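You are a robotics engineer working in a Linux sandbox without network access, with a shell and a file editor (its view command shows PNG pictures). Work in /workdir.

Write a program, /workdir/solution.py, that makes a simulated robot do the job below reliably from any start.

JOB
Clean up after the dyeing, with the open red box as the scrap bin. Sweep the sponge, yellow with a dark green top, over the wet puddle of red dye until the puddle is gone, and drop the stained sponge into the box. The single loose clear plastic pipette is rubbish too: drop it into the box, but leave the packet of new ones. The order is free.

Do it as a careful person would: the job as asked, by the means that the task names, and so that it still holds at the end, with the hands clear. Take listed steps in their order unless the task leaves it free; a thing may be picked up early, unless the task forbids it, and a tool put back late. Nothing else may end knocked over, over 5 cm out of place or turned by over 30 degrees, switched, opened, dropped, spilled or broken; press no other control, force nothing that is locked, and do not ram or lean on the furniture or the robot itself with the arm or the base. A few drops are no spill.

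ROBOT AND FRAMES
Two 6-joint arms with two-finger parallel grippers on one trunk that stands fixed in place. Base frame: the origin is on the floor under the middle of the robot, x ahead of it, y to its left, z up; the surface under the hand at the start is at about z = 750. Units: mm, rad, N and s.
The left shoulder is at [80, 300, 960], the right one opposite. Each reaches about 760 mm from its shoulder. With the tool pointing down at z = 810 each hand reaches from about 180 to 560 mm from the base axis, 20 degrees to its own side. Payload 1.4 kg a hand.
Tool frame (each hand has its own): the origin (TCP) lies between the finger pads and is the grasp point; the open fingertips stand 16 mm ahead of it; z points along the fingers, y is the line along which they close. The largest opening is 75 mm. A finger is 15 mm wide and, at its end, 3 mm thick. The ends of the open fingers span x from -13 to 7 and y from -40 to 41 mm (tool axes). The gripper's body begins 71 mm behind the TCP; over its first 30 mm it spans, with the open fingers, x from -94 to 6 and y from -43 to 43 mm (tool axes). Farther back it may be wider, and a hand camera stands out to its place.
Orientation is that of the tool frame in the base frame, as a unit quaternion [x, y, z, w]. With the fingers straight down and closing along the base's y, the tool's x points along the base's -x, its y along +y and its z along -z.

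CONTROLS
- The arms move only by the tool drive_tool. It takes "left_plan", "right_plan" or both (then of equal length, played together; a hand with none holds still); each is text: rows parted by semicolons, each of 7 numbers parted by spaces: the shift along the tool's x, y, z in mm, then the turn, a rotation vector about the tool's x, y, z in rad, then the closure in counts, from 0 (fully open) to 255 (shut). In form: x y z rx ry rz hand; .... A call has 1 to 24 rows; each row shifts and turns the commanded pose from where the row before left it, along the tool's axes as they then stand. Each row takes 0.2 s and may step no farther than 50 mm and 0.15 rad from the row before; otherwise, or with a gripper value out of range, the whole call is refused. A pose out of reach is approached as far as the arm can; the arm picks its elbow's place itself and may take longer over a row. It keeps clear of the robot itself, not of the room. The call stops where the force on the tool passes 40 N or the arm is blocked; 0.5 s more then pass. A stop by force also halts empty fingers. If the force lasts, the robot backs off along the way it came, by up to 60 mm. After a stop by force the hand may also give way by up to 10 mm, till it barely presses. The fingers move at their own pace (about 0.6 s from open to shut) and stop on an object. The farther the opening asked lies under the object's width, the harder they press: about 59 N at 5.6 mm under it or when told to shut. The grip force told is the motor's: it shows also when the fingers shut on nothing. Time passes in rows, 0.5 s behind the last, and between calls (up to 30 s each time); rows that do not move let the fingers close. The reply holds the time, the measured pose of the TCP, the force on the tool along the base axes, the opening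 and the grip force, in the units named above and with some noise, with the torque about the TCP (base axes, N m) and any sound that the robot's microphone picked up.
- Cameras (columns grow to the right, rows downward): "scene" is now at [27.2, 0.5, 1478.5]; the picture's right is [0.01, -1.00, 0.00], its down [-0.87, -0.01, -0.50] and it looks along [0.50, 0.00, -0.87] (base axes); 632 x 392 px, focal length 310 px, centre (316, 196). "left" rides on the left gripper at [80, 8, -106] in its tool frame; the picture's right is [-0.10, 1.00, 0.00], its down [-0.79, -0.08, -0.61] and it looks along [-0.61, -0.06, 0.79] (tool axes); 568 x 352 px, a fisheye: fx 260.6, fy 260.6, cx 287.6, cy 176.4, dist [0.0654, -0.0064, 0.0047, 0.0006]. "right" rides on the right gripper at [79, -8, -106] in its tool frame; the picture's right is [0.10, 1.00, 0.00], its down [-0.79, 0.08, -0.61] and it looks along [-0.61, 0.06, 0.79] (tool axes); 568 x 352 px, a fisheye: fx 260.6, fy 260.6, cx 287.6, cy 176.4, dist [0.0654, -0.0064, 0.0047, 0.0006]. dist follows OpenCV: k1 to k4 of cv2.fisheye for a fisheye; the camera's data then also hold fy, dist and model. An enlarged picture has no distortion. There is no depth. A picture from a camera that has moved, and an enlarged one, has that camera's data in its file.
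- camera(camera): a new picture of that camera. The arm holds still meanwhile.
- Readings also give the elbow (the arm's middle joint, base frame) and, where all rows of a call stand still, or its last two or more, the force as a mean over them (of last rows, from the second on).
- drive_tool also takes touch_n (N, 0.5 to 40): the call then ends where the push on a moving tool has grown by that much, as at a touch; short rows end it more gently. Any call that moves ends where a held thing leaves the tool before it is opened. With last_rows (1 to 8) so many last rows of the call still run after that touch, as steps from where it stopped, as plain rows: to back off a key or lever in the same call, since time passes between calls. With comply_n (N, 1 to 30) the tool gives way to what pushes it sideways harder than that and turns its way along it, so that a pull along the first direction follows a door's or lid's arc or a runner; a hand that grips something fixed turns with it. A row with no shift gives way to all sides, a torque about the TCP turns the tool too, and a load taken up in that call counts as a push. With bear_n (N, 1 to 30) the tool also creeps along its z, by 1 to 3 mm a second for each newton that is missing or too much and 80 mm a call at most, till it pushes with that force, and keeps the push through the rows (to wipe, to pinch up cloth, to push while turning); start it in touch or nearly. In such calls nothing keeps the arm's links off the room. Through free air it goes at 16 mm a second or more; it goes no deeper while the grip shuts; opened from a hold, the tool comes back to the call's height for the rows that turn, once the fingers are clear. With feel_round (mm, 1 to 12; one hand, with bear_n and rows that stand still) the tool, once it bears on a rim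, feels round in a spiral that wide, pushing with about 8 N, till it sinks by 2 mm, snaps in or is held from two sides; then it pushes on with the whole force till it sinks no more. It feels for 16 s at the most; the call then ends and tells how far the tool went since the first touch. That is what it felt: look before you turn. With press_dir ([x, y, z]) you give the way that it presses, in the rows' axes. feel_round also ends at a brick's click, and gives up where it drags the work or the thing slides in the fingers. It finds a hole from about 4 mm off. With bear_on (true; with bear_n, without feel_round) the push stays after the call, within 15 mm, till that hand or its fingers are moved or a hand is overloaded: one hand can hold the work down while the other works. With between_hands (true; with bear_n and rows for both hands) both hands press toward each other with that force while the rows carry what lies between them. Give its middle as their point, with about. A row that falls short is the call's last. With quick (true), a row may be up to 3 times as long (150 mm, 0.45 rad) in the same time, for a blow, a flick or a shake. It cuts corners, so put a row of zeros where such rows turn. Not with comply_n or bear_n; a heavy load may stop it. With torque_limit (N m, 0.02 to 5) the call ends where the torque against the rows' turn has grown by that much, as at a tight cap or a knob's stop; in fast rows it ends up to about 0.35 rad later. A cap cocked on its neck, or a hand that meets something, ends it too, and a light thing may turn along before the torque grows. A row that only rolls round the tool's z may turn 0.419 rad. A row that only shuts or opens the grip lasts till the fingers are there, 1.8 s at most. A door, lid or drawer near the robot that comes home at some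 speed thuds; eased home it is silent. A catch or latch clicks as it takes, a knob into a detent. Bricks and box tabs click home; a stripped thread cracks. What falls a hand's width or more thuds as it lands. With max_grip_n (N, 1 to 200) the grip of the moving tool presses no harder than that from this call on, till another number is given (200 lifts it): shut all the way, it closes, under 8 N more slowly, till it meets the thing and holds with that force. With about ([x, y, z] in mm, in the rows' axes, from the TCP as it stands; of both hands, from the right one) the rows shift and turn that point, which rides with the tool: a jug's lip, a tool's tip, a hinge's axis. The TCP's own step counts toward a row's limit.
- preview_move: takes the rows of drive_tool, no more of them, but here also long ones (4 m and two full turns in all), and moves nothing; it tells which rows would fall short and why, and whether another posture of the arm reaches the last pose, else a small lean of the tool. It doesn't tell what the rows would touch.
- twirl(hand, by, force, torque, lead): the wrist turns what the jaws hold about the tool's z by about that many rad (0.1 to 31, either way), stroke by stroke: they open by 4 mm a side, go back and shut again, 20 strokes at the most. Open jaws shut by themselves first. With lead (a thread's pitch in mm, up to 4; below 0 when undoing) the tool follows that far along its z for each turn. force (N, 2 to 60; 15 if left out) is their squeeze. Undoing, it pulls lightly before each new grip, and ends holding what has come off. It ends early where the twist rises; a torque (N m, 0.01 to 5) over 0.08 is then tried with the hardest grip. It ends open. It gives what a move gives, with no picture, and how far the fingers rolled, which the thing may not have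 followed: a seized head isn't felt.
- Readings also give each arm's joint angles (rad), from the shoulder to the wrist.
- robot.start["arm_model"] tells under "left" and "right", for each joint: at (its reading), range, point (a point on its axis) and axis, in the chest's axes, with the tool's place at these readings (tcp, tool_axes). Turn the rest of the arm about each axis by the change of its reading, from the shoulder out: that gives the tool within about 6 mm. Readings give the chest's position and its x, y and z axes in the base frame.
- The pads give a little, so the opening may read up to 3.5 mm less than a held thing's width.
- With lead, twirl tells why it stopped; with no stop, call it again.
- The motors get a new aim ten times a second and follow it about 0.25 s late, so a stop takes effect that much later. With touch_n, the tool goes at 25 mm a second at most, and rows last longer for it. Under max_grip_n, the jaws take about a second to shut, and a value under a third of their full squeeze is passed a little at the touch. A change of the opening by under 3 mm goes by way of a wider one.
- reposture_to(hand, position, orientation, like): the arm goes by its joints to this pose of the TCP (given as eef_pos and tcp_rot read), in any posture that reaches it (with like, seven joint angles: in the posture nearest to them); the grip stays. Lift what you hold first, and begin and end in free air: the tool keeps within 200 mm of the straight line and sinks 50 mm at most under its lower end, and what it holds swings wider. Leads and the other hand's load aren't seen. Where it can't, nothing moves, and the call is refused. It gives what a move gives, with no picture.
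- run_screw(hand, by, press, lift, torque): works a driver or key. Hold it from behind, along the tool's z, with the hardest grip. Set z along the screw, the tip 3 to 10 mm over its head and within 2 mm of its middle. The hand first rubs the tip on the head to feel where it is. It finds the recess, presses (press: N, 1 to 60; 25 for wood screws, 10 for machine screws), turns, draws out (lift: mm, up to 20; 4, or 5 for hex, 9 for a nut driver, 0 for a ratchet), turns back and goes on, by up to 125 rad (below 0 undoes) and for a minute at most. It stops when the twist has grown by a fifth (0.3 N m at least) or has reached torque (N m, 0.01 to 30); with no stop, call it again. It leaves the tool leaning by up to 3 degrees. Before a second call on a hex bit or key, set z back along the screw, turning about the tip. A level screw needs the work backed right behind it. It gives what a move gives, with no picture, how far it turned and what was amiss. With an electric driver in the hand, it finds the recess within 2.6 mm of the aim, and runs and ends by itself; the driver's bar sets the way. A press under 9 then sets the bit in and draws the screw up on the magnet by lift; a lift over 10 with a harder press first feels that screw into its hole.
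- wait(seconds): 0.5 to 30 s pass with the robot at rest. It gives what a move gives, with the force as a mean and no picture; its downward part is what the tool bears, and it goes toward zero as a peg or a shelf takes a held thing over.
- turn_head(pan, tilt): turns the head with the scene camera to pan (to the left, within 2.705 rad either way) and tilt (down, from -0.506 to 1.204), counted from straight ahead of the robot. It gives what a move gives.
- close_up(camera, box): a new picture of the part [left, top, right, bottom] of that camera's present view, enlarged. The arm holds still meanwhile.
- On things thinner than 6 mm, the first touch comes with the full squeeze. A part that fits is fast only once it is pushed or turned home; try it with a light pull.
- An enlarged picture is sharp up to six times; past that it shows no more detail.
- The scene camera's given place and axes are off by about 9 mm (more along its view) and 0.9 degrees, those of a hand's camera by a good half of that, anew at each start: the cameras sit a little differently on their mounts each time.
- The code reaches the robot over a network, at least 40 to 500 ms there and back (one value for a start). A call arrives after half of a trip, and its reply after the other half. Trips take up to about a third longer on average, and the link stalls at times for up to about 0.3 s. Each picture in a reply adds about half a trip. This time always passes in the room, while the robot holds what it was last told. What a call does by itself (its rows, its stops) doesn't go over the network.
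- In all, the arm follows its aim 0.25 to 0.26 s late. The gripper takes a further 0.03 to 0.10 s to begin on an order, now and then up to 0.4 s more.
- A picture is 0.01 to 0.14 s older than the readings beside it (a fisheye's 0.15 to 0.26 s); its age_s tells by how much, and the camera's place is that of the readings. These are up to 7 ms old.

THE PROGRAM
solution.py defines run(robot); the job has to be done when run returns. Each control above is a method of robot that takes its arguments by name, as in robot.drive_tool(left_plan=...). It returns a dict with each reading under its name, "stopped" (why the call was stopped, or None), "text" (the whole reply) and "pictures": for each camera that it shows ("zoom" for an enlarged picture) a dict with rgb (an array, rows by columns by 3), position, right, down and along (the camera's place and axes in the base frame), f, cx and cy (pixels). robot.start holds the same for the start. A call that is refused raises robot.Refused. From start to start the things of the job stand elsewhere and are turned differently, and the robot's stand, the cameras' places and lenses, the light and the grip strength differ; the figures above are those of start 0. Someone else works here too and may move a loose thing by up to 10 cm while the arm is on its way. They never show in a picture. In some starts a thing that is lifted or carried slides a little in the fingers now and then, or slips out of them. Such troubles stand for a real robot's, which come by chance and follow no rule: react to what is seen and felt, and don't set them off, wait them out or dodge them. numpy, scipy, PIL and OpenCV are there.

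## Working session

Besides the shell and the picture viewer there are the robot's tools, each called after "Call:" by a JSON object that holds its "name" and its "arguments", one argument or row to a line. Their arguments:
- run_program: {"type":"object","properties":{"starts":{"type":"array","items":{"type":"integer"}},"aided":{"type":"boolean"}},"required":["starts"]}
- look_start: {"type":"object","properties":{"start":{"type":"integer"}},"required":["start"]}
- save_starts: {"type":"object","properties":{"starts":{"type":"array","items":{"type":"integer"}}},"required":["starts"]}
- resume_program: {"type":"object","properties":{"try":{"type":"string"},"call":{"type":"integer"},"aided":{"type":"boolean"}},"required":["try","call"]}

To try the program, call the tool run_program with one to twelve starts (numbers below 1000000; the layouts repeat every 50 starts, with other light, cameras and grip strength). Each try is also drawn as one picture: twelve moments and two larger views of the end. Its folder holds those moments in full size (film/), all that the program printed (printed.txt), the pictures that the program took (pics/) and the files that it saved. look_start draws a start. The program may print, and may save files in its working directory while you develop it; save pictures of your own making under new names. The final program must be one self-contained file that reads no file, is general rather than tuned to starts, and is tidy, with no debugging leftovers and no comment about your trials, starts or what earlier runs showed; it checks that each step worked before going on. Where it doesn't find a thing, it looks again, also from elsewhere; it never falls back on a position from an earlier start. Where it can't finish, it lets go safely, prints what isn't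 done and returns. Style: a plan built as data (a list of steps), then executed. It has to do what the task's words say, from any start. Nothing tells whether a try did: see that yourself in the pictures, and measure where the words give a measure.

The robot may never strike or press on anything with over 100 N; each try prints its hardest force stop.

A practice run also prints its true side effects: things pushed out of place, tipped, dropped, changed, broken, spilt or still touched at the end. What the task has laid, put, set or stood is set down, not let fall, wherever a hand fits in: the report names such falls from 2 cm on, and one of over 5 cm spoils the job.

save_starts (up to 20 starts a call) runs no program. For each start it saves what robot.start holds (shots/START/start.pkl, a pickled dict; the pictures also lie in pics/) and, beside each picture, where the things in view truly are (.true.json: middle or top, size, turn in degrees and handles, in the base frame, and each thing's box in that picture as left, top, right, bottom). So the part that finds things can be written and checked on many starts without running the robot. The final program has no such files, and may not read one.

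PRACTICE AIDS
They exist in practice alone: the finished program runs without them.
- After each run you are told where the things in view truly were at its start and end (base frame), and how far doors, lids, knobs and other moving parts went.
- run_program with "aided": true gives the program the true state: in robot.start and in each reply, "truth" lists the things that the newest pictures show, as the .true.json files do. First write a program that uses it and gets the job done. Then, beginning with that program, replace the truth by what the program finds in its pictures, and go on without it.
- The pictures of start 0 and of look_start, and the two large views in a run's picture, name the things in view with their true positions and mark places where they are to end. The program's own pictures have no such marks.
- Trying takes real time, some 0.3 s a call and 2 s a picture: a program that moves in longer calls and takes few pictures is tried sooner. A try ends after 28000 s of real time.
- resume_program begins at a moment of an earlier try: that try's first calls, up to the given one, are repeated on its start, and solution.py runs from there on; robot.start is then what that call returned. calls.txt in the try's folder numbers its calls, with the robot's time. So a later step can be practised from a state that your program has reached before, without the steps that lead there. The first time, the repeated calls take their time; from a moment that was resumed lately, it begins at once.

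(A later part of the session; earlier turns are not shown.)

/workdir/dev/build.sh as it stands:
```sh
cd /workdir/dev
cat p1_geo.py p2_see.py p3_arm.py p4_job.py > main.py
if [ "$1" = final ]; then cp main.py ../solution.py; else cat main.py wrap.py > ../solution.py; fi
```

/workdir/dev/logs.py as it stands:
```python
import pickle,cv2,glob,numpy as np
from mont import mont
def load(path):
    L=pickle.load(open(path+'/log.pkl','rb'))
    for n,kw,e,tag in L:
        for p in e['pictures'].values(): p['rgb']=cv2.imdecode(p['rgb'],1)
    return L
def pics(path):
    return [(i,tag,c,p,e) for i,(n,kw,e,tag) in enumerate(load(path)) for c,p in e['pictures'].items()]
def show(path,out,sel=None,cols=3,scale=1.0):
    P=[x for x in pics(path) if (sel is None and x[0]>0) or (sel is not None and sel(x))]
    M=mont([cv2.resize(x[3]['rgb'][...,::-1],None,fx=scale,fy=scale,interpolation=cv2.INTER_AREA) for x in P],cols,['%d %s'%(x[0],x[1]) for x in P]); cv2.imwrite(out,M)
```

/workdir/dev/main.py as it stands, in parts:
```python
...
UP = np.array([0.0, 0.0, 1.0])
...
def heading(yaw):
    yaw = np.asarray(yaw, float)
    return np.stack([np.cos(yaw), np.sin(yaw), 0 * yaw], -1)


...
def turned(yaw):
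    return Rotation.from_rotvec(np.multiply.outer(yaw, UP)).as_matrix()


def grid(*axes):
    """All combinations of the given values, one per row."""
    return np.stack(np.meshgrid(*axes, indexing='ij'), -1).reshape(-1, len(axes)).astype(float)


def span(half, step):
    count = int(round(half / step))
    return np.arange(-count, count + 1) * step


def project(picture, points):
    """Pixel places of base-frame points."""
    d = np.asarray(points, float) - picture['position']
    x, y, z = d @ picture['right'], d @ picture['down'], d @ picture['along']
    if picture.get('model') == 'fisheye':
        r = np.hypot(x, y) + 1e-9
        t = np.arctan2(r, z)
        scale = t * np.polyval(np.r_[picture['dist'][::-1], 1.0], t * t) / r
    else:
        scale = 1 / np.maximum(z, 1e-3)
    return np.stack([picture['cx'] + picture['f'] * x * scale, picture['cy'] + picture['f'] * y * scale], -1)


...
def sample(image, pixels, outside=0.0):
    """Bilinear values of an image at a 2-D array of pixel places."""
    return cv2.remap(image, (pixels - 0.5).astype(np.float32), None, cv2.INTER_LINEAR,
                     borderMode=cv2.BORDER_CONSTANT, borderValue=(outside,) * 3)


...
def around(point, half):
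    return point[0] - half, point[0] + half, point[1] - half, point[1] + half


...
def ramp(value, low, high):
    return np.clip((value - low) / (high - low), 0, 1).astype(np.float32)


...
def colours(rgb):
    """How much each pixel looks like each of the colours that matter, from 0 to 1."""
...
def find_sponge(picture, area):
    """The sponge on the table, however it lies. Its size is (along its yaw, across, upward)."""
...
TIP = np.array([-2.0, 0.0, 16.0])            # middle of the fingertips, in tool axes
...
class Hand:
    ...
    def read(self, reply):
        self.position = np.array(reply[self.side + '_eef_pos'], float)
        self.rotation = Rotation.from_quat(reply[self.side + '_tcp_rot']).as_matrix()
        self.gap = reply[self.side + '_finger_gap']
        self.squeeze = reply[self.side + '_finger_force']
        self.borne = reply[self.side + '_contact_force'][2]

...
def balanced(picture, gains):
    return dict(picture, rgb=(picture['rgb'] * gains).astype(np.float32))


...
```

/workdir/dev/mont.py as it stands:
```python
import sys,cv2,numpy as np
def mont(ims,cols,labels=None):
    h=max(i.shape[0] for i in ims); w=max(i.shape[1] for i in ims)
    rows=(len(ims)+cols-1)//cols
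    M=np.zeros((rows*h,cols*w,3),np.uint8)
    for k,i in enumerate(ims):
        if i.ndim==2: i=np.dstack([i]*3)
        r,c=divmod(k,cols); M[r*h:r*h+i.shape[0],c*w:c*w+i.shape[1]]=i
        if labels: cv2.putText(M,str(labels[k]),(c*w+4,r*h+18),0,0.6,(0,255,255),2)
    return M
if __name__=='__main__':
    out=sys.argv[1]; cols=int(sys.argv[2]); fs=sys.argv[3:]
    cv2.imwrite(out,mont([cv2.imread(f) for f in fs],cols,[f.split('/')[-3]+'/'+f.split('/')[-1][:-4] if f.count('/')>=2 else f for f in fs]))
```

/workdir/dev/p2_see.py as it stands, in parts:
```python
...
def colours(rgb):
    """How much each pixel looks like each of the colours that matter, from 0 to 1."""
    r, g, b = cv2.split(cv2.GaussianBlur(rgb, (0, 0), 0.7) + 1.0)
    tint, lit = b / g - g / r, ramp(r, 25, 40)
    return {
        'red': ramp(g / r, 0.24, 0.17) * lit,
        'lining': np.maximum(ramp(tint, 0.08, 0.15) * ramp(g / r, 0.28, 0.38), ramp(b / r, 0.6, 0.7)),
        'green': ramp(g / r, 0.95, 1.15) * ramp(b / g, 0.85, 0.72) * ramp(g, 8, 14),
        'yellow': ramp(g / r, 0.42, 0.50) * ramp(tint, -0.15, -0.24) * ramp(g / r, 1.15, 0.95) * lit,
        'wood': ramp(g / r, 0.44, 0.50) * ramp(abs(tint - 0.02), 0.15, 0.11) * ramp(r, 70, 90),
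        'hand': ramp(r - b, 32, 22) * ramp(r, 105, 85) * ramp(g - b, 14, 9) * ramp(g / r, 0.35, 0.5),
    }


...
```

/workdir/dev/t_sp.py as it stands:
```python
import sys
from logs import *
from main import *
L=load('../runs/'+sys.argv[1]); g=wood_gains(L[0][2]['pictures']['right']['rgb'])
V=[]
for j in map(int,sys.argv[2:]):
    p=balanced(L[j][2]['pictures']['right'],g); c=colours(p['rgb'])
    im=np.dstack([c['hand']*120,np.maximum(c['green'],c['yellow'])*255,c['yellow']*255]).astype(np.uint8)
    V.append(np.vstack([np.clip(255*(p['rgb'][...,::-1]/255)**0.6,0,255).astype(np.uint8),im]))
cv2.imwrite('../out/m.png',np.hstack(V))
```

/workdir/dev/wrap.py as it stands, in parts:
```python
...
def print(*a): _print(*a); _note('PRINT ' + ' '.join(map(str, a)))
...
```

View /workdir/out/m.png

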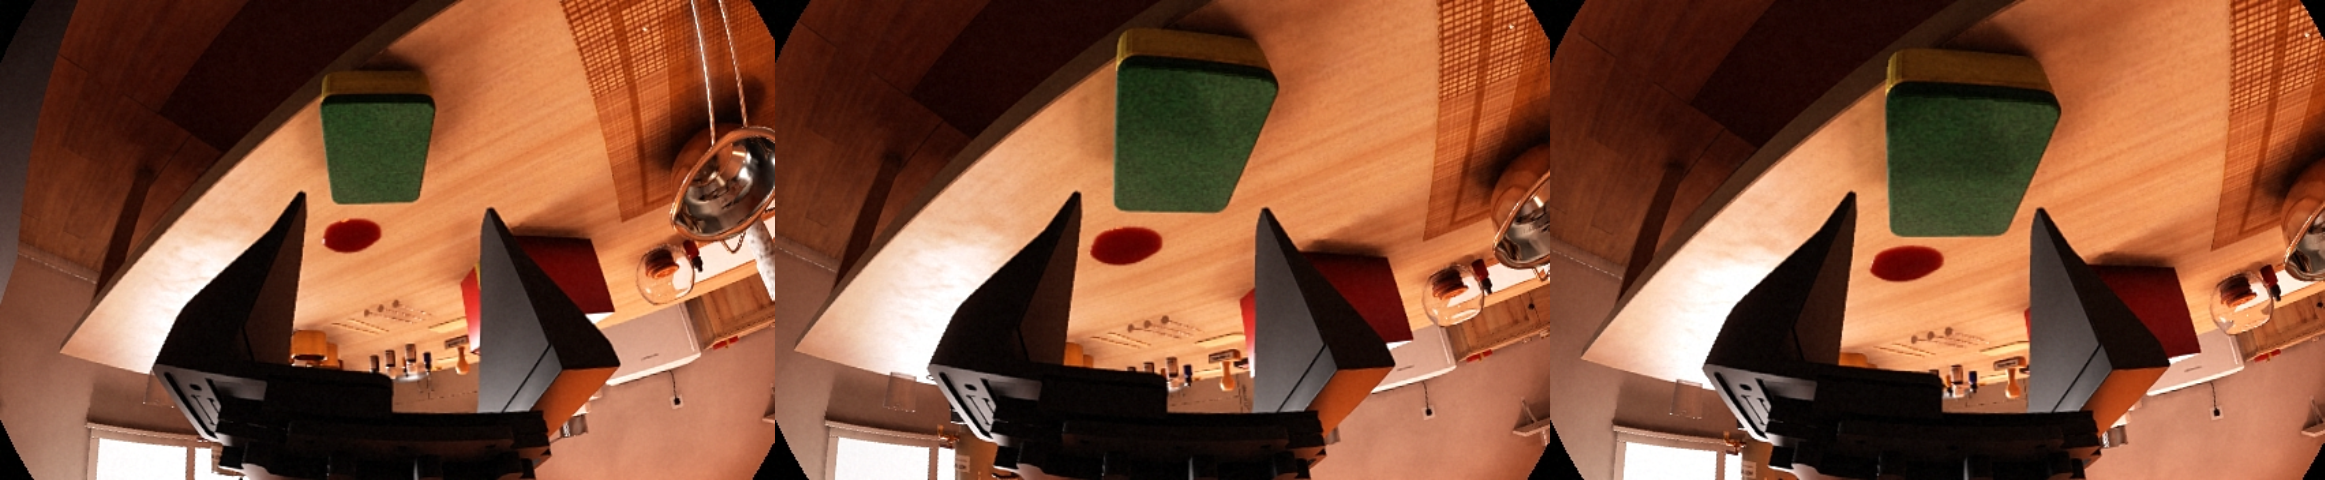

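```bash
cd /workdir/dev && cat > t_drift2.py <<'E'
import pickle,numpy as np
R_=pickle.load(open('drift.pkl','rb'))
C=np.array([r[2] for r in R_]); E=np.array([r[3] for r in R_]); P=np.array([r[4] for r in R_]); Z=np.array([r[6] for r in R_])
np.set_printoptions(precision=1,suppress=True,linewidth=150)
s=np.flatnonzero((C[:,2]<-24)&(Z<790))
for i in s[np.argsort(P[s,1])][::2]: print(R_[i][0],R_[i][1],'r %.0f'%P[i,1],np.degrees(P[i,3:]).round(),'cmd',C[i],'err',E[i])
for name,s in (('final',(C[:,2]<-24)&(Z<790)),('10-20 down',(C[:,2]<-10)&(C[:,2]>-20)&(abs(C[:,:2]).max(1)<6)),('small',abs(C).max(1)<8)):
    X=np.c_[np.ones(s.sum()),(P[s,1]-330)/100,C[s]]
    for k in range(3):
        w=np.linalg.lstsq(X,E[s,k],rcond=None)[0]; print(name,s.sum(),k,'mean %.1f std %.1f'%(E[s,k].mean(),E[s,k].std()),np.round(w*100)/10,'res %.1f'%(E[s,k]-X@w).std())
E
python t_drift2.py
```

```text
028_start152 135 r 269 [21. -3. -9.] cmd [ -0.4  -0.4 -31.2] err [-0.9  0.2  1.2]
027_start133 54 r 299 [17. 13. 37.] cmd [ -1.7  -2.3 -31.3] err [ 0.1 -1.1  3.1]
024_start133 99 r 300 [17. 13. 37.] cmd [  0.5  -2.2 -32.9] err [ 1.   1.4 -0.2]
028_start153 55 r 323 [ 20.  -6. -16.] cmd [ -2.4  -0.2 -32.1] err [-1.7 -0.7  0.8]
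029_start175 54 r 333 [10. 18. 61.] cmd [ -0.1  -1.1 -30.8] err [-1.6 -0.4  0.4]
030_start167 63 r 345 [  6. -20. -77.] cmd [  2.2   3.1 -31.2] err [ 6.5 -0.   2.8]
030_start157 59 r 372 [ 20.  -5. -14.] cmd [ -1.8  -0.3 -30.9] err [-1.9  0.5  1.6]
029_start170 89 r 376 [ 5. 21. 76.] cmd [  1.5  -0.1 -31.4] err [0.3 1.2 0.2]
027_start123 108 r 384 [ 8. 19. 67.] cmd [ -1.5   0.8 -33.9] err [-0.7 -1.2  0.2]
025_start123 61 r 385 [ 8. 20. 67.] cmd [ -1.5  -0.5 -33.8] err [0.4 1.  0. ]
028_start166 135 r 392 [17. 13. 36.] cmd [ -0.9  -0.8 -30.2] err [-1.   0.4  0.2]
025_start127 55 r 396 [10. 18. 61.] cmd [ -0.2  -2.4 -33.2] err [2.  1.3 1.9]
030_start169 69 r 397 [  8. -20. -69.] cmd [ -0.3  -0.2 -31.4] err [-0.3 -0.8 -0.7]
027_start127 58 r 398 [10. 18. 60.] cmd [ -1.   -2.3 -32.5] err [ 2.   0.4 -0.7]
029_start169 66 r 400 [  7. -20. -69.] cmd [  1.3   0.1 -32. ] err [ 0.6  0.4 -0.8]
028_start158 65 r 404 [ 16. -13. -36.] cmd [ -0.2  -0.2 -30.3] err [ 0.2 -0.5  2.3]
025_start134 88 r 408 [19.  9. 23.] cmd [ -1.5   0.3 -30.3] err [-0.6  0.2 -0.5]
028_start159 132 r 412 [ 13. -17. -52.] cmd [ -1.7  -0.8 -31.9] err [-1.  -0.4 -0.7]
025_start101 56 r 413 [  1. -21. -85.] cmd [  0.3   2.9 -32.6] err [-0.6 -0.8 -2.1]
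027_start130 100 r 440 [ 22.  -4. -10.] cmd [ -1.6   0.6 -31.3] err [ 6.7 -1.2 13.7]
026_start130 91 r 441 [21. -3. -9.] cmd [ -3.   -1.1 -33.7] err [ 2.3 -0.3  2.6]
030_start164 123 r 446 [ 3. 21. 82.] cmd [ -1.3   0.6 -30.4] err [ 0.3 -0.   3.1]
024_start114 95 r 447 [ 3. 21. 82.] cmd [ -2.5   0.7 -31.4] err [-1.1  0.7  1.5]
028_start162 86 r 447 [21.  2.  5.] cmd [ -0.9  -0.7 -31. ] err [-0.7 -0.   0.6]
026_start105 56 r 457 [12. 19. 74.] cmd [ -1.6   0.8 -32.2] err [0.8 0.9 1.4]
028_start161 60 r 460 [ 3. 21. 83.] cmd [  1.3  -0.3 -29.3] err [2.5 0.6 4.8]
029_start185 65 r 473 [10. 18. 57.] cmd [ -0.6  -3.5 -33.2] err [-3.5  0.7 -3.1]
028_start163 106 r 502 [ 6. 21. 82.] cmd [  0.3  -1.7 -32.5] err [2.5 0.9 2.8]
030_start172 117 r 516 [ 18. -22. -82.] cmd [ -2.2  -1.1 -32.6] err [-0.3  0.8  6.2]
final 58 0 mean 1.1 std 2.5 [-4.4  3.8  8.4  2.3 -0.5] res 2.2
final 58 1 mean 0.1 std 0.9 [-15.4   1.7   1.4  -2.2  -0.5] res 0.8
final 58 2 mean 2.2 std 3.4 [260.6  15.1   2.8   0.2   7.9] res 3.1
10-20 down 70 0 mean 1.5 std 2.6 [43.4 -8.7 -0.4 -0.6  1.6] res 2.5
10-20 down 70 1 mean 0.4 std 1.1 [ 2.1 -2.7  0.3 -1.9 -0.2] res 0.9
10-20 down 70 2 mean 1.8 std 3.8 [77.7 -9.3  1.8 -0.5  3.5] res 3.7
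small 205 0 mean -0.3 std 1.7 [-4.8  2.   0.1 -0.5 -1.4] res 1.6
small 205 1 mean 0.1 std 0.8 [ 1.8 -1.2  0.1 -0.8 -0.1] res 0.8
small 205 2 mean -0.9 std 2.6 [-13.5   6.6   2.6   0.9  -4.1] res 2.2
```

```bash
cd /workdir/dev && cat resume.txt; sed -n 55,70p ../runs/030_start167/calls.txt | cut -c1-150; python - <<'E'
import pickle,numpy as np
D=pickle.load(open('sp.pkl','rb')); seen=set()
for d in D:
    if d['run'] in seen or not d['truth']: continue
    seen.add(d['run']); c=np.array(d['truth']['corners'])
    print('%.0fx%.0fx%.0f'%(np.linalg.norm(c[1]-c[0]),np.linalg.norm(c[2]-c[1]),d['truth']['top_z']-750),end=' ')
E
grep camera_shift ../runs/030_start167/trace.txt ../runs/02[04]_start117/trace.txt ../runs/028_start162/trace.txt ../runs/029_start17[49]/trace.txt ../runs/02[4567]_start133/trace.txt ../runs/020_start114/trace.txt
```

```text
10
55 108.9 s drive_tool
56 109.9 s drive_tool
57 110.2 s camera
58 112.3 s drive_tool
59 113.3 s drive_tool
60 113.6 s camera
61 115.0 s drive_tool
62 115.3 s camera
63 117.2 s drive_tool
64 118.2 s drive_tool
65 119.2 s drive_tool
66 124.9 s drive_tool
67 126.9 s drive_tool
68 129.2 s drive_tool
69 131.0 s wait
70 132.0 s drive_tool
89x60x32 89x59x32 91x61x32 89x62x32 91x61x32 90x62x32 90x59x32 91x62x32 59x91x32 62x91x32 89x61x32 91x61x32 89x62x32 60x93x32 90x62x32 61x91x32 59x91x32 91x61x32 60x91x32 62x89x32 89x62x32 91x62x32 90x61x32 90x62x32 61x91x32 90x62x32 91x61x32 91x62x32 90x62x32 91x61x32 60x93x32 90x59x32 91x61x32 89x60x32 90x62x32 89x62x32 61x91x32 60x93x32 61x90x32 91x61x32 89x60x32 90x62x32 89x62x32 61x91x32 60x93x32 91x61x32 91x62x32 90x62x32 89x62x32 61x91x32 60x93x32 90x62x32 90x59x32 61x91x32 59x91x32 91x62x32 62x89x32 90x62x32 89x62x32 59x91x32 89x59x32 90x61x32 62x91x32 61x91x32 90x62x32 89x61x32 62x89x32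 89x61x32 94x65x32 62x90x32 59x90x32 89x62x32 91x62x32 89x61x32 61x90x32 91x61x32 91x61x32 60x91x32 89x60x32 91x62x32 90x62x32 90x62x32 89x65x32 90x62x32 89x62x32 ../runs/030_start167/trace.txt:6 t6 camera_shift [-2.   6.8  0.8]
../runs/030_start167/trace.txt:9 t10 camera_shift [-3.  -3.4  0.2]
../runs/020_start117/trace.txt:5 t5 camera_shift [-12.5  -1.5   2.1]
../runs/020_start117/trace.txt:8 t8 camera_shift [-0.  -1.1 -3.1]
../runs/024_start117/trace.txt:5 t5 camera_shift [-12.3  -1.1   2.1]
../runs/024_start117/trace.txt:8 t8 camera_shift [ 0.1 -1.  -3. ]
../runs/028_start162/trace.txt:5 t5 camera_shift [-10.8  -1.7   6.7]
../runs/028_start162/trace.txt:8 t9 camera_shift [-6.2  3.8  9. ]
../runs/029_start174/trace.txt:5 t6 camera_shift [-10.2   4.1   8.3]
../runs/029_start174/trace.txt:8 t10 camera_shift [-0.7 -2.6  4.7]
../runs/029_start179/trace.txt:5 t5 camera_shift [-2.4 -3.4 -1.5]
../runs/029_start179/trace.txt:8 t8 camera_shift [-4.7  0.6  3.1]
../runs/024_start133/trace.txt:5 t6 camera_shift [-1.7 -5.6  2.6]
../runs/024_start133/trace.txt:8 t9 camera_shift [-6.   6.2 11.7]
../runs/025_start133/trace.txt:5 t5 camera_shift [-2.1 -5.5  3. ]
../runs/025_start133/trace.txt:8 t9 camera_shift [-5.9  6.  11.6]
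../runs/026_start133/trace.txt:5 t5 camera_shift [-1.9 -5.6  3. ]
../runs/026_start133/trace.txt:8 t9 camera_shift [-6.2  6.3 11.7]
../runs/027_start133/trace.txt:5 t5 camera_shift [-2.2 -5.6  2.8]
../runs/027_start133/trace.txt:8 t9 camera_shift [-5.9  6.  11.5]
../runs/020_start114/trace.txt:5 t5 camera_shift [-7.7 -0.7 10.7]
../runs/020_start114/trace.txt:8 t9 camera_shift [-6.   7.  10.4]
```

```bash
cd /workdir && cat > solution.py <<'E'
import numpy as np, cv2
from scipy.spatial.transform import Rotation
def run(robot):
    e=robot.start; V=[]
    R=Rotation.from_quat(e['right_tcp_rot']).as_matrix()
    for k in range(8):
        p=robot.camera(camera='right'); T={t['name']:t for t in p.get('truth',[])}
        print(k,e['right_eef_pos'],e['right_contact_force'],e['right_tcp_rot'],T.get('sponge'))
        V.append(cv2.resize(p['pictures']['right']['rgb'][20:240,170:420,::-1],None,fx=2,fy=2))
        s=np.array([0,0,-4.5])@R
        e=robot.drive_tool(right_plan='%f %f %f 0 0 0 0'%tuple(s))
    cv2.imwrite('/workdir/out/m.png',np.vstack([np.hstack(V[:4]),np.hstack(V[4:])]))
    cv2.imwrite('steps.png',np.vstack([np.hstack(V[:4]),np.hstack(V[4:])]))
E
```

```text
(no output)
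```

Call:
{"name": "resume_program", "arguments": {
  "try": "030_start167",
  "call": 61,
  "aided": true
}}

```text
start 167: the program ran to its end; ended at 126 s after 16 calls; force stops 0; side effects: sponge is still touched; picture: runs/031_start167/film.png
truly, at the start (base frame, mm): sponge middle [344.0, -70.0, 766.0]; gift box middle [639.0, -62.0, 798.0], turned -47.0 degrees; pipette middle [494.0, 262.0, 758.0], turned 33.0 degrees; place mat middle [477.0, 299.0, 751.0], turned -90.0 degrees; square glass middle [510.0, 351.0, 780.0], turned -93.0 degrees; wooden wick holder middle [498.0, 285.0, 752.0], turned 38.0 degrees; spice mould middle [425.0, 425.0, 760.0], turned -90.0 degrees; melting pot middle [488.0, 168.0, 773.0], turned -89.0 degrees; paper cup middle [542.0, 439.0, 796.0], turned 108.0 degrees; long candle wick middle [582.0, 334.0, 757.0], turned -85.0 degrees; fragrance bottle cap middle [567.0, 504.0, 806.0], turned -98.0 degrees; fragrance bottle middle [567.0, 504.0, 780.0], turned -98.0 degrees; short candle wick middle [680.0, -305.0, 756.0], turned 6.0 degrees; short candle wick middle [680.0, -280.0, 756.0], turned 3.0 degrees; short candle wick middle [680.0, -254.0, 756.0], turned 0.0 degrees; taper candle middle [713.0, 247.0, 962.0], turned -90.0 degrees
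truly, at the end (base frame, mm): sponge middle [350.0, -63.0, 776.0]; gift box middle [639.0, -62.0, 798.0], turned -47.0 degrees; pipette middle [646.0, -66.0, 761.0], turned 0.0 degrees; spice mould middle [426.0, 422.0, 760.0], turned -90.0 degrees; melting pot middle [491.0, 167.0, 773.0], turned -89.0 degrees; paper cup middle [542.0, 437.0, 796.0], turned 108.0 degrees; square glass middle [511.0, 348.0, 780.0], turned -92.0 degrees; place mat middle [479.0, 296.0, 751.0], turned -90.0 degrees; fragrance bottle cap middle [567.0, 502.0, 806.0], turned -98.0 degrees; paper towel middle [421.0, 694.0, 751.0], its own corners [[312.0, 583.0, 754.0], [528.0, 581.0, 753.0], [530.0, 806.0, 757.0], [314.0, 808.0, 754.0]], 100% lying open; fragrance bottle middle [567.0, 502.0, 780.0], turned -98.0 degrees; wooden wick holder middle [500.0, 283.0, 752.0], turned 39.0 degrees; paper towel middle [431.0, 705.0, 750.0], its own corners [[371.0, 562.0, 750.0], [577.0, 652.0, 750.0], [491.0, 849.0, 752.0], [285.0, 759.0, 748.0]], 100% lying open; short candle wick middle [680.0, -254.0, 756.0], turned 0.0 degrees; long candle wick middle [584.0, 332.0, 757.0], turned -84.0 degrees; short candle wick middle [680.0, -280.0, 756.0], turned 3.0 degrees
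0 [338.6, -84.8, 806.3] [-0.4, -1.9, 2.4] [0.314, 0.932, -0.058, 0.171] {'name': 'sponge', 'centre': [344.0, -70.0, 766.0], 'corners': [[398.0, -76.0, 753.0], [329.0, -18.0, 753.0], [290.0, -64.0, 767.0], [359.0, -122.0, 779.0]], 'top_z': 782.0}
1 [337.9, -84.0, 801.9] [0.1, -1.6, 0.7] [0.313, 0.933, -0.057, 0.171] {'name': 'sponge', 'centre': [344.0, -70.0, 766.0], 'corners': [[398.0, -76.0, 753.0], [329.0, -18.0, 753.0], [290.0, -64.0, 767.0], [359.0, -122.0, 779.0]], 'top_z': 782.0}
2 [338.2, -84.0, 796.4] [0.9, -1.0, 2.3] [0.313, 0.933, -0.057, 0.171] {'name': 'sponge', 'centre': [344.0, -70.0, 766.0], 'corners': [[398.0, -76.0, 753.0], [329.0, -18.0, 753.0], [290.0, -64.0, 767.0], [359.0, -122.0, 779.0]], 'top_z': 782.0}
3 [338.6, -83.7, 792.6] [0.4, -0.9, 1.3] [0.313, 0.933, -0.057, 0.171] {'name': 'sponge', 'centre': [344.0, -70.0, 766.0], 'corners': [[398.0, -76.0, 753.0], [329.0, -18.0, 753.0], [290.0, -64.0, 767.0], [359.0, -122.0, 779.0]], 'top_z': 782.0}
4 [338.7, -83.3, 788.6] [-0.7, -2.3, 1.4] [0.313, 0.932, -0.055, 0.172] {'name': 'sponge', 'centre': [344.0, -70.0, 766.0], 'corners': [[398.0, -75.0, 779.0], [329.0, -18.0, 779.0], [290.0, -64.0, 753.0], [359.0, -122.0, 753.0]], 'top_z': 782.0}
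5 [340.6, -82.3, 784.8] [-1.2, -0.3, 3.2] [0.314, 0.932, -0.053, 0.174] {'name': 'sponge', 'centre': [345.0, -69.0, 768.0], 'corners': [[399.0, -74.0, 779.0], [330.0, -17.0, 778.0], [291.0, -64.0, 757.0], [360.0, -121.0, 757.0]], 'top_z': 785.0}
6 [341.8, -80.5, 781.4] [1.1, 0.3, 3.2] [0.314, 0.932, -0.05, 0.176] {'name': 'sponge', 'centre': [346.0, -68.0, 770.0], 'corners': [[400.0, -72.0, 778.0], [332.0, -15.0, 778.0], [291.0, -63.0, 762.0], [360.0, -121.0, 762.0]], 'top_z': 790.0}
7 [343.4, -79.3, 778.2] [0.6, -0.6, 2.3] [0.315, 0.931, -0.047, 0.177] {'name': 'sponge', 'centre': [347.0, -67.0, 772.0], 'corners': [[402.0, -71.0, 777.0], [334.0, -13.0, 777.0], [292.0, -62.0, 767.0], [360.0, -120.0, 767.0]], 'top_z': 795.0}
```

```bash
cd /workdir && cp runs/031_start167/steps.png out/m.png; sh dev/build.sh
```

```text
(no output)
```

View /workdir/out/m.png

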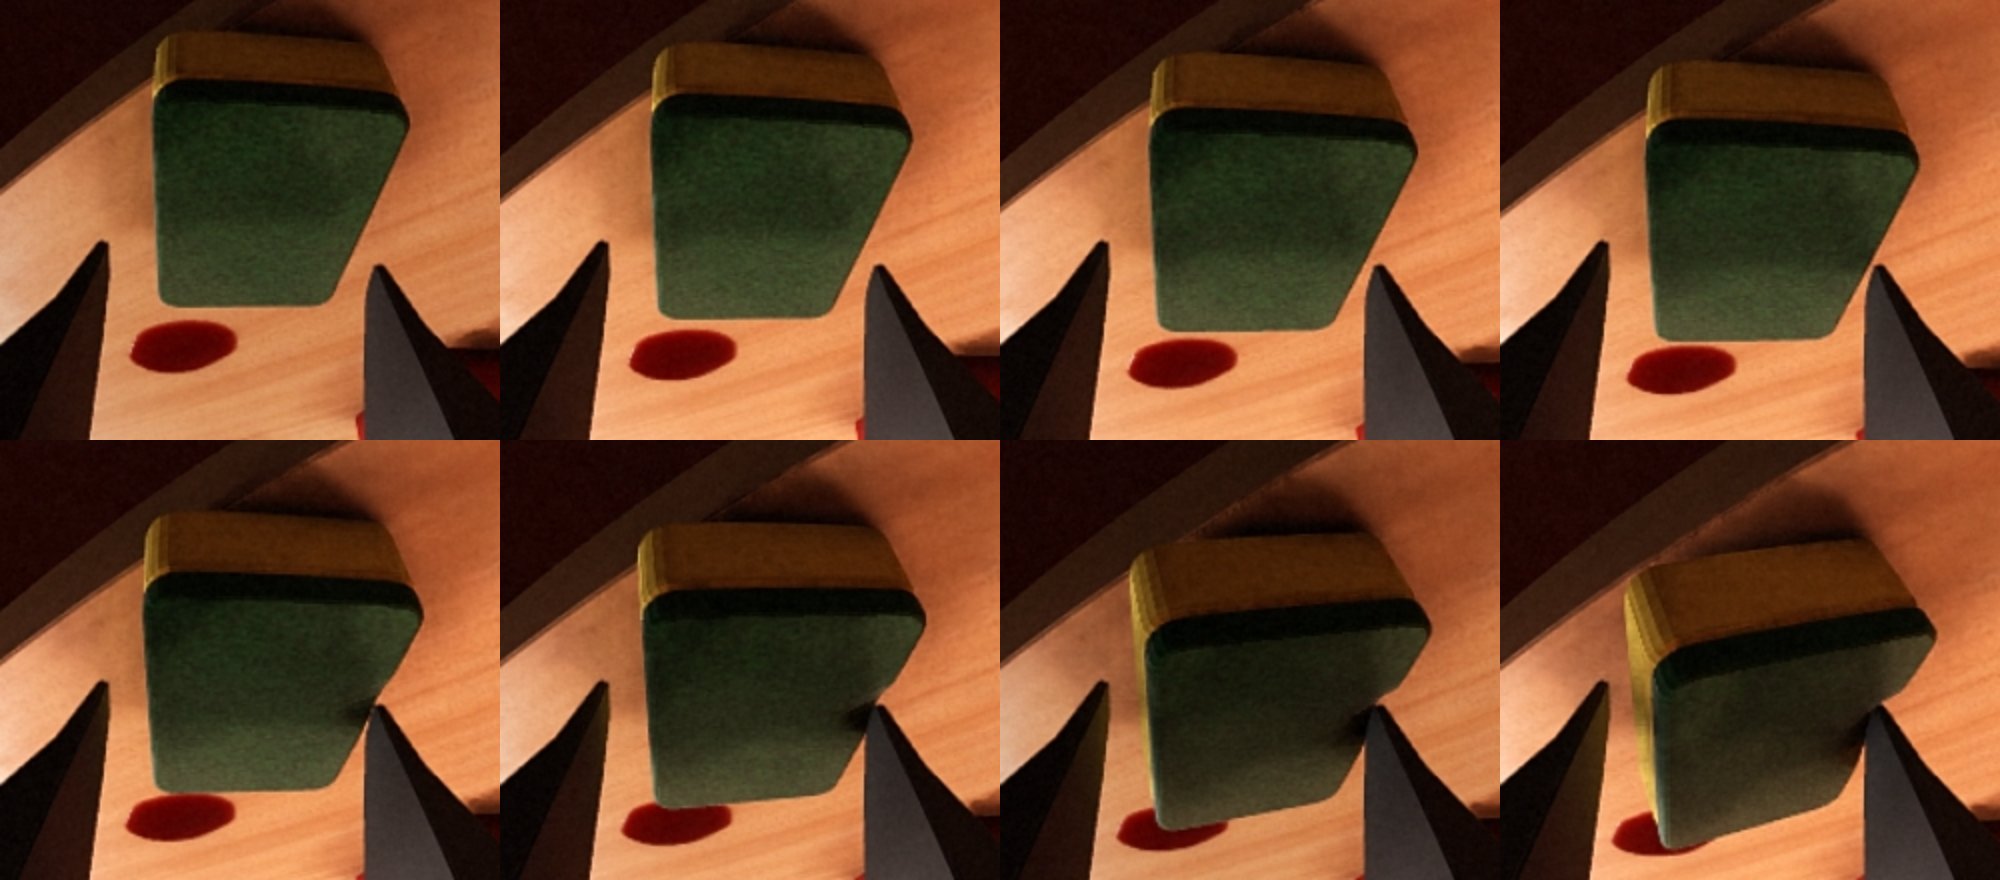

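```bash
cd /workdir/dev && cat > t_sp3.py <<'E'
import pickle
from logs import *
from main import *
D=pickle.load(open('sp.pkl','rb'))
out=[];last={}
for d in D:
    if ' s ' in d['line'] and '[90. 60. 32.]' in d['line']: last[d['run'].split('start')[1]]=d
for k,d in last.items():
    l=d['line']; place=np.array(l.split('[')[1].split(']')[0].split(),float); yaw=np.radians(float(l.split('yaw')[1].split()[0]))
    p=dict(d['p']); p['rgb']=cv2.imdecode(p['rgb'],1); p=balanced(p,d['g']); im=cv2.GaussianBlur(p['rgb'],(0,0),0.7)+1
    if heading(yaw)@(place-p['position'])<0: yaw+=np.pi
    def px(pts): v=sample(im,project(p,(pts@turned(yaw).T+place)[None]))[0]; return v[v[:,0]>0]
    G=px(grid(span(36,3),span(22,2),[16])); Y=px(grid([-45],span(20,2),[-8,-6,-4,-2,0])); W=px(grid(span(45,3),[-52,-46,46,52],[-16]))
    q=lambda v,a,b,pc:np.percentile(v[:,a]/v[:,b],pc)
    out.append((k,*d['g'][1:],q(G,1,0,5),q(G,2,1,95),np.percentile(G[:,1],5),np.percentile(G[:,1],95),q(Y,1,0,50),q(Y,2,1,50),np.median(Y[:,0]),q(W,1,0,95),q(W,1,0,5),q(W,2,1,5),q(W,2,1,95)))
A=np.array([o[1:] for o in out]); np.set_printoptions(precision=2,suppress=True,linewidth=170)
print('gg gb | G g/r5 b/g95 g5 g95 | Y g/r b/g r | W g/r95 g/r5 b/g5 b/g95')
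for pc in (0,3,10,50,90,97,100): print(pc,np.percentile(A,pc,axis=0))
for i in np.r_[np.argsort(A[:,2])[:8],np.argsort(-A[:,3])[:5],np.argsort(A[:,6])[:5]]: print(out[i][0],A[i])
E
python t_sp3.py
```

```text
gg gb | G g/r5 b/g95 g5 g95 | Y g/r b/g r | W g/r95 g/r5 b/g5 b/g95
0 [ 0.92  0.87  0.9   0.47 17.68 40.27  0.43  0.16 44.9   0.57  0.24  0.27  0.6 ]
3 [ 0.93  0.9   0.98  0.56 20.6  44.1   0.43  0.17 53.12  0.58  0.32  0.3   0.61]
10 [ 0.96  0.93  1.02  0.58 24.49 48.47  0.44  0.18 59.24  0.61  0.34  0.33  0.62]
50 [  1.02   1.06   1.12   0.62  32.9   57.56   0.68   0.3  118.18   0.66   0.48   0.49   0.64]
90 [  1.09   1.16   1.21   0.65  43.37  68.93   0.91   0.47 220.34   1.27   0.53   0.55   0.77]
97 [  1.13   1.27   1.24   0.67  46.14  83.94   0.92   0.47 231.05   1.35   0.54   0.57   0.79]
100 [  1.4    1.75   1.45   0.75  49.2   94.56   0.92   0.53 244.52   1.47   0.55   0.57   0.92]
117 [ 0.96  0.9   0.9   0.66 37.24 69.3   0.47  0.19 66.61  0.65  0.24  0.54  0.67]
171 [  0.96   0.95   0.98   0.64  49.2   83.84   0.67   0.3  137.68   0.65   0.45   0.53   0.63]
162 [  0.96   0.96   0.98   0.64  35.49  61.6    0.68   0.31 121.65   0.61   0.47   0.52   0.62]
154 [ 1.03  1.05  1.    0.67 25.72 63.9   0.45  0.19 58.84  1.18  0.48  0.5   0.72]
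167 [ 1.    1.07  1.01  0.65 44.67 81.21  0.47  0.2  75.56  0.65  0.5   0.55  0.67]
164 [  0.95   0.91   1.01   0.62  45.    64.88   0.88   0.53 230.9    0.61   0.43   0.44   0.63]
104 [ 1.01  1.05  1.02  0.65 25.67 67.41  0.43  0.19 60.86  1.23  0.47  0.52  0.7 ]
62 [  0.96   0.93   1.02   0.63  42.07  64.45   0.69   0.33 128.09   0.61   0.45   0.52   0.63]
110 [ 1.29  1.46  1.04  0.75 47.82 94.56  0.49  0.18 83.26  1.16  0.53  0.53  0.92]
160 [ 0.92  0.87  1.04  0.67 42.97 57.21  0.44  0.18 54.66  0.77  0.37  0.48  0.87]
154 [ 1.03  1.05  1.    0.67 25.72 63.9   0.45  0.19 58.84  1.18  0.48  0.5   0.72]
159 [ 1.03  1.02  1.07  0.66 26.01 66.77  0.47  0.2  59.5   0.98  0.48  0.44  0.67]
117 [ 0.96  0.9   0.9   0.66 37.24 69.3   0.47  0.19 66.61  0.65  0.24  0.54  0.67]
104 [ 1.01  1.05  1.02  0.65 25.67 67.41  0.43  0.19 60.86  1.23  0.47  0.52  0.7 ]
172 [ 1.01  1.06  1.07  0.65 32.52 68.68  0.43  0.17 74.49  1.22  0.45  0.35  0.76]
122 [ 1.04  1.11  1.1   0.65 20.64 51.89  0.43  0.18 53.16  1.27  0.42  0.28  0.78]
22 [ 1.    0.97  1.13  0.65 29.5  54.81  0.43  0.18 62.15  1.32  0.49  0.45  0.79]
72 [ 1.03  1.1   1.15  0.61 29.14 54.37  0.44  0.17 67.43  1.35  0.52  0.49  0.78]
```

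```bash
cd /workdir/dev && cp p2_see.py p2_see.bak30 && cp p4_job.py p4_job.bak30 && python - <<'E'
s=open('p2_see.py').read()
old=s[s.index("    tint, lit = b / g - g / r, ramp(r, 25, 40)\n"):s.index("        'wood': ramp(g / r, 0.44")]
new='''    tint, lit = b / g - g / r, ramp(r, 25, 40)
    sponge = ramp(tint, -0.12, -0.21)
    scourer = np.maximum(ramp(g / r, 0.72, 0.88) * ramp(r, 150, 115), ramp(g / r, 0.98, 1.1))
    return {
        'red': ramp(g / r, 0.24, 0.17) * lit,
        'lining': np.maximum(ramp(tint, 0.08, 0.15) * ramp(g / r, 0.28, 0.38), ramp(b / r, 0.6, 0.7)),
        'green': sponge * scourer * ramp(b / g, 0.88, 0.76) * ramp(g, 8, 14),
        'yellow': sponge * (1 - scourer) * ramp(g / r, 0.34, 0.40) * lit,
'''
s=s.replace(old,new); open('p2_see.py','w').write(s)
E
sh build.sh; python t_sp.py 030_start160 49 56 59; cp ../out/m.png ../out/a.png; python t_sp.py 030_start167 62 132 135; python - <<'E'
import cv2,numpy as np
cv2.imwrite('../out/m.png',np.vstack([cv2.imread('../out/a.png')[352:],cv2.imread('../out/m.png')]))
E
```

```text
(no output)
```

View /workdir/out/m.png

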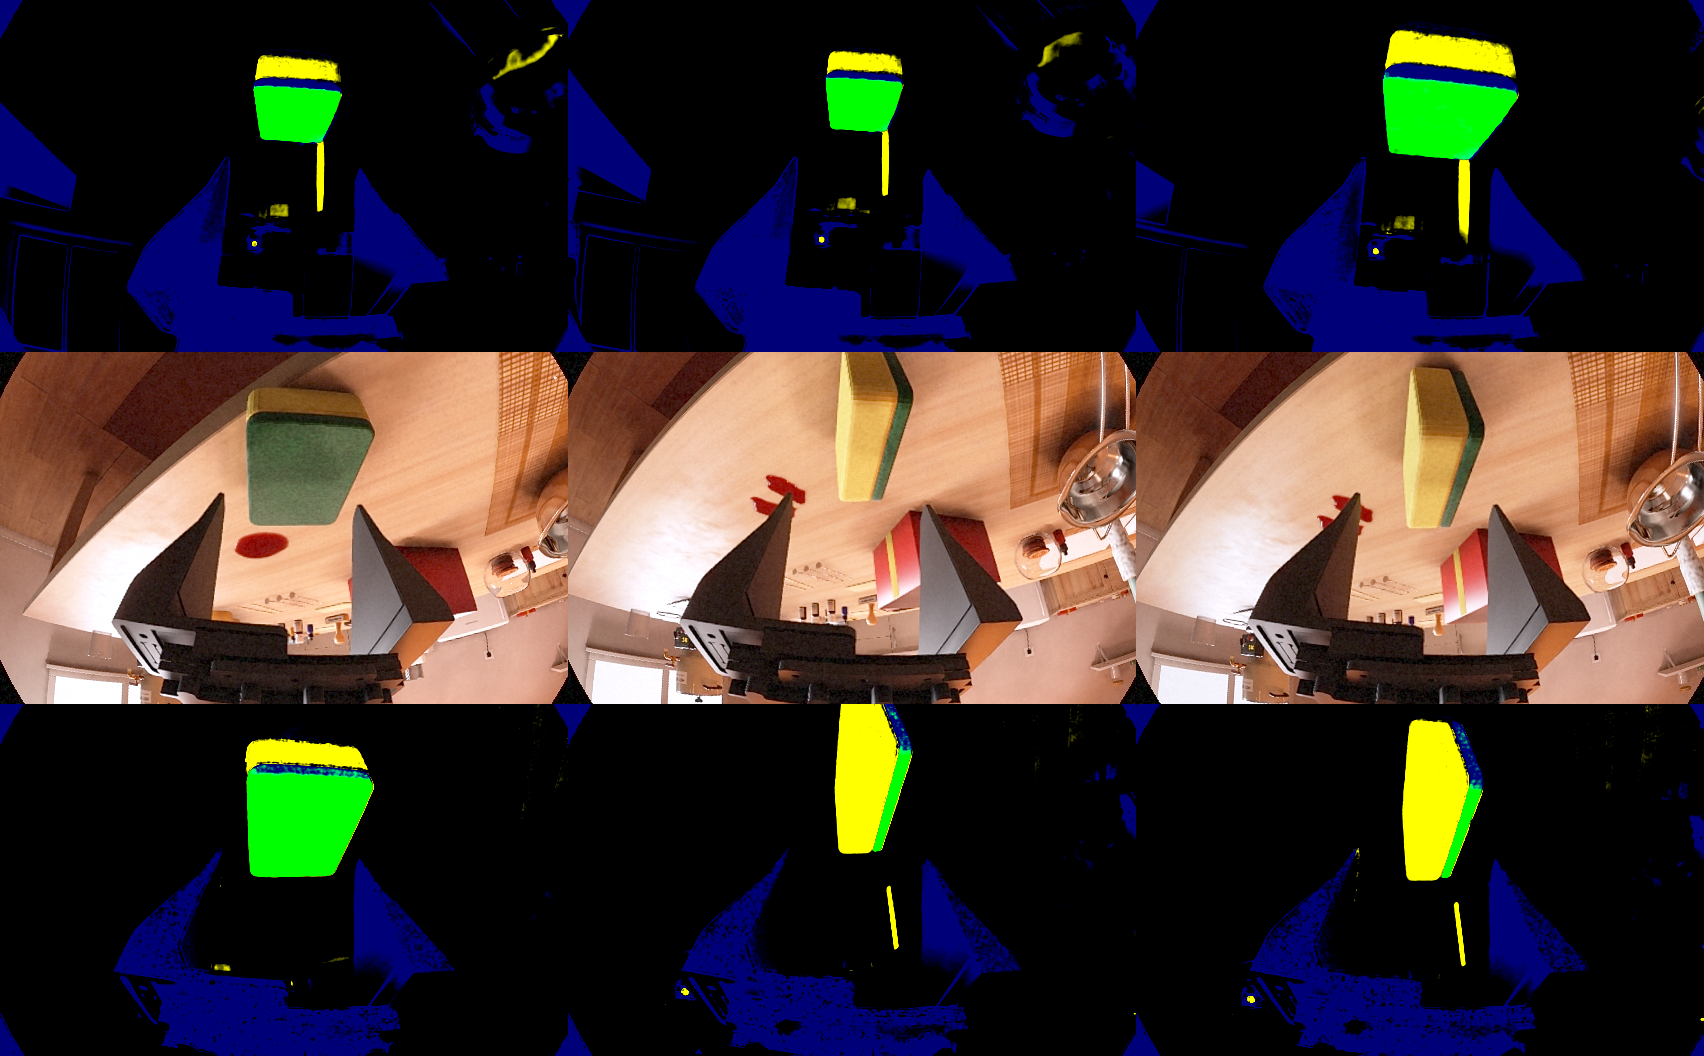

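```bash
cd /workdir/dev && cat > t_sp4.py <<'E'
import pickle,sys
from logs import *
from main import *
D=pickle.load(open('sp.pkl','rb'))
def gauged(p,sp):
    c=colours(p['rgb']); m=c['green']+c['yellow']
    A=turned(sp.yaw); a=span(15,2); b=span(sp.size[1]/2+15,0.5); top=sp.place+UP*(sp.size[2]/2-1)
    prof=sample(m,project(p,(grid(a,b,[0])@A.T+top).reshape(len(a),len(b),3))).mean(0)
    mid=top+A[:,1]*(prof@b)/prof.sum(); w=prof.sum()*0.5
    return mid, p['position']+(mid-p['position'])*(sp.size[1]+1)/w, w
rows=[]; S=[]
for d in D:
    if not d['after']: continue
    p=dict(d['p']); p['rgb']=cv2.imdecode(p['rgb'],1); p=balanced(p,d['g'])
    tip=d['pos']+d['R']@TIP
    sp=find_sponge(p,around(tip,130))
    y=d['R'][:,1]*[1,1,0]; y/=np.linalg.norm(y); x=np.cross(y,UP)
    mid,sc,w=gauged(p,sp)
    A=d['after']; k=[i for i,a in enumerate(A) if a['grip']][0]
    if k==0 or not d['truth'] or not A[k]['truth']: continue
    tp=lambda a:a['pos']+a['R']@TIP
    true=(tp(A[k])-tip)@y-(np.array(A[k]['truth']['centre'])-d['truth']['centre'])@y
    dz=max(a['truth']['centre'][2] for a in A[:k] if a['truth'])-d['truth']['centre'][2]
    r=((sp.place-tip)@y,(mid-tip)@y,(sc-tip)@y,true,dz,sp.score,w,sc[2]-mid[2],(sc-mid)@x)
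    if dz>1 or abs(true-r[2])>2.8 or abs(r[7])>7: print(d['run'],d['j'],'fit %.1f edge %.1f scaled %.1f true %.1f dz %.0f s %.2f w %.1f height %.1f along %.1f'%r)
    rows.append(r)
r=np.array(rows); ok=r[:,4]<2
for i in (0,1,2): e=r[ok,3]-r[ok,i]; print(e.mean(),e.std(),abs(e).max())
print(np.percentile(r[:,5:],[0,5,50,95,100],axis=0).round(2))
E
time python t_sp4.py
```

```text
012_start10 89 fit -1.1 edge -1.9 scaled -2.2 true -1.4 dz 0 s 0.98 w 64.0 height 7.0 along -3.4
012_start13 131 fit -2.8 edge -2.4 scaled -2.5 true -4.1 dz 17 s 0.99 w 62.5 height 2.7 along -3.0
012_start22 167 fit -1.9 edge 2.0 scaled -1.3 true -0.9 dz 0 s 0.92 w 67.8 height 10.6 along -12.4
012_start9 122 fit 1.8 edge 3.3 scaled 2.6 true -0.5 dz 0 s 0.96 w 65.2 height 7.2 along -8.0
019_start72 91 fit -4.8 edge -1.2 scaled -3.6 true -3.4 dz 0 s 0.94 w 66.8 height 9.3 along -10.3
019_start79 68 fit 6.7 edge 5.1 scaled 3.9 true 4.5 dz 0 s 0.95 w 66.3 height 8.7 along -10.1
020_start104 53 fit 0.3 edge 3.1 scaled 2.1 true -0.3 dz 0 s 0.93 w 66.3 height 8.5 along -9.1
020_start107 51 fit -1.8 edge -0.3 scaled -1.1 true -0.3 dz 0 s 0.95 w 66.0 height 8.3 along -8.5
020_start114 57 fit 2.1 edge 1.1 scaled 1.0 true 6.1 dz 17 s 0.99 w 65.7 height 7.2 along -7.9
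020_start117 65 fit 2.4 edge 2.7 scaled 3.3 true 8.0 dz 0 s 0.90 w 58.2 height -5.4 along 5.7
020_start118 53 fit -2.7 edge -1.1 scaled -1.7 true -3.4 dz 0 s 0.97 w 66.3 height 8.8 along -10.0
024_start117 64 fit 1.6 edge 1.6 scaled 2.3 true 5.9 dz 0 s 0.88 w 57.7 height -5.7 along 7.1
024_start122 88 fit 1.8 edge 4.9 scaled -0.0 true 2.5 dz 0 s 0.91 w 69.8 height 11.3 along -15.3
024_start133 98 fit -2.2 edge -2.2 scaled -2.2 true -5.0 dz 0 s 0.98 w 64.7 height 5.2 along -6.4
025_start123 60 fit 1.5 edge 1.3 scaled 0.7 true 4.0 dz 0 s 0.98 w 63.8 height 4.4 along -5.1
025_start134 87 fit 0.5 edge 0.8 scaled 0.2 true 1.0 dz 0 s 0.98 w 65.8 height 7.0 along -8.4
026_start123 64 fit 0.5 edge 0.2 scaled -0.4 true 3.2 dz 0 s 0.99 w 64.7 height 5.6 along -6.7
027_start123 107 fit 1.9 edge 1.6 scaled 1.0 true 4.6 dz 0 s 0.98 w 64.1 height 4.9 along -5.7
027_start130 99 fit -0.5 edge 0.3 scaled 0.2 true 1.0 dz 0 s 0.97 w 66.6 height 7.4 along -8.7
028_start162 85 fit -0.5 edge -0.3 scaled -0.2 true 2.9 dz 0 s 0.96 w 60.0 height -1.5 along 1.8
029_start168 65 fit -0.1 edge -0.5 scaled -1.0 true -0.8 dz 0 s 0.96 w 66.8 height 7.7 along -9.9
029_start175 53 fit -0.2 edge -0.1 scaled -0.2 true 2.7 dz 0 s 0.98 w 61.5 height 0.8 along -0.9
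029_start178 61 fit -2.3 edge -0.6 scaled -1.4 true 0.9 dz 0 s 0.97 w 66.7 height 8.0 along -9.5
029_start179 100 fit 3.3 edge 2.7 scaled 2.0 true 0.5 dz 17 s 0.95 w 65.9 height 7.2 along -8.3
029_start182 74 fit 3.8 edge 5.6 scaled 4.6 true 4.6 dz -3 s 0.97 w 67.1 height 9.1 along -11.8
030_start155 63 fit 1.7 edge 1.1 scaled 0.9 true 4.3 dz 0 s 0.99 w 63.4 height 3.8 along -4.5
030_start167 62 fit 2.8 edge 3.0 scaled 3.5 true 2.5 dz 7 s 0.90 w 58.7 height -3.9 along 4.5
030_start167 92 fit 1.8 edge 1.9 scaled 2.4 true 1.1 dz 9 s 0.90 w 58.8 height -3.7 along 4.5
030_start167 135 fit 2.1 edge 2.7 scaled 2.2 true 6.6 dz 0 s 0.92 w 34.5 height 4.2 along -5.0
030_start167 410 fit -2.8 edge -1.6 scaled -1.5 true 2.8 dz 0 s 0.92 w 32.9 height -0.3 along 0.3
030_start172 137 fit 1.5 edge 6.4 scaled 2.0 true 3.5 dz 0 s 0.93 w 69.5 height 11.3 along -14.2
0.7722371372953891 1.8898246154385583 5.612416580708322
0.19515735459926153 1.9338546108126082 5.251883610764192
0.6241569970083394 1.7636460188589813 4.669664923894372
[[  0.88  31.45  -5.75 -15.28]
 [  0.91  58.34  -3.1  -10.22]
 [  0.97  63.65   4.34  -5.03]
 [  0.99  66.81   9.     3.7 ]
 [  1.    69.81  11.32   7.07]]
real	0m20.095s
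user	0m17.698s
sys	0m2.829s
```

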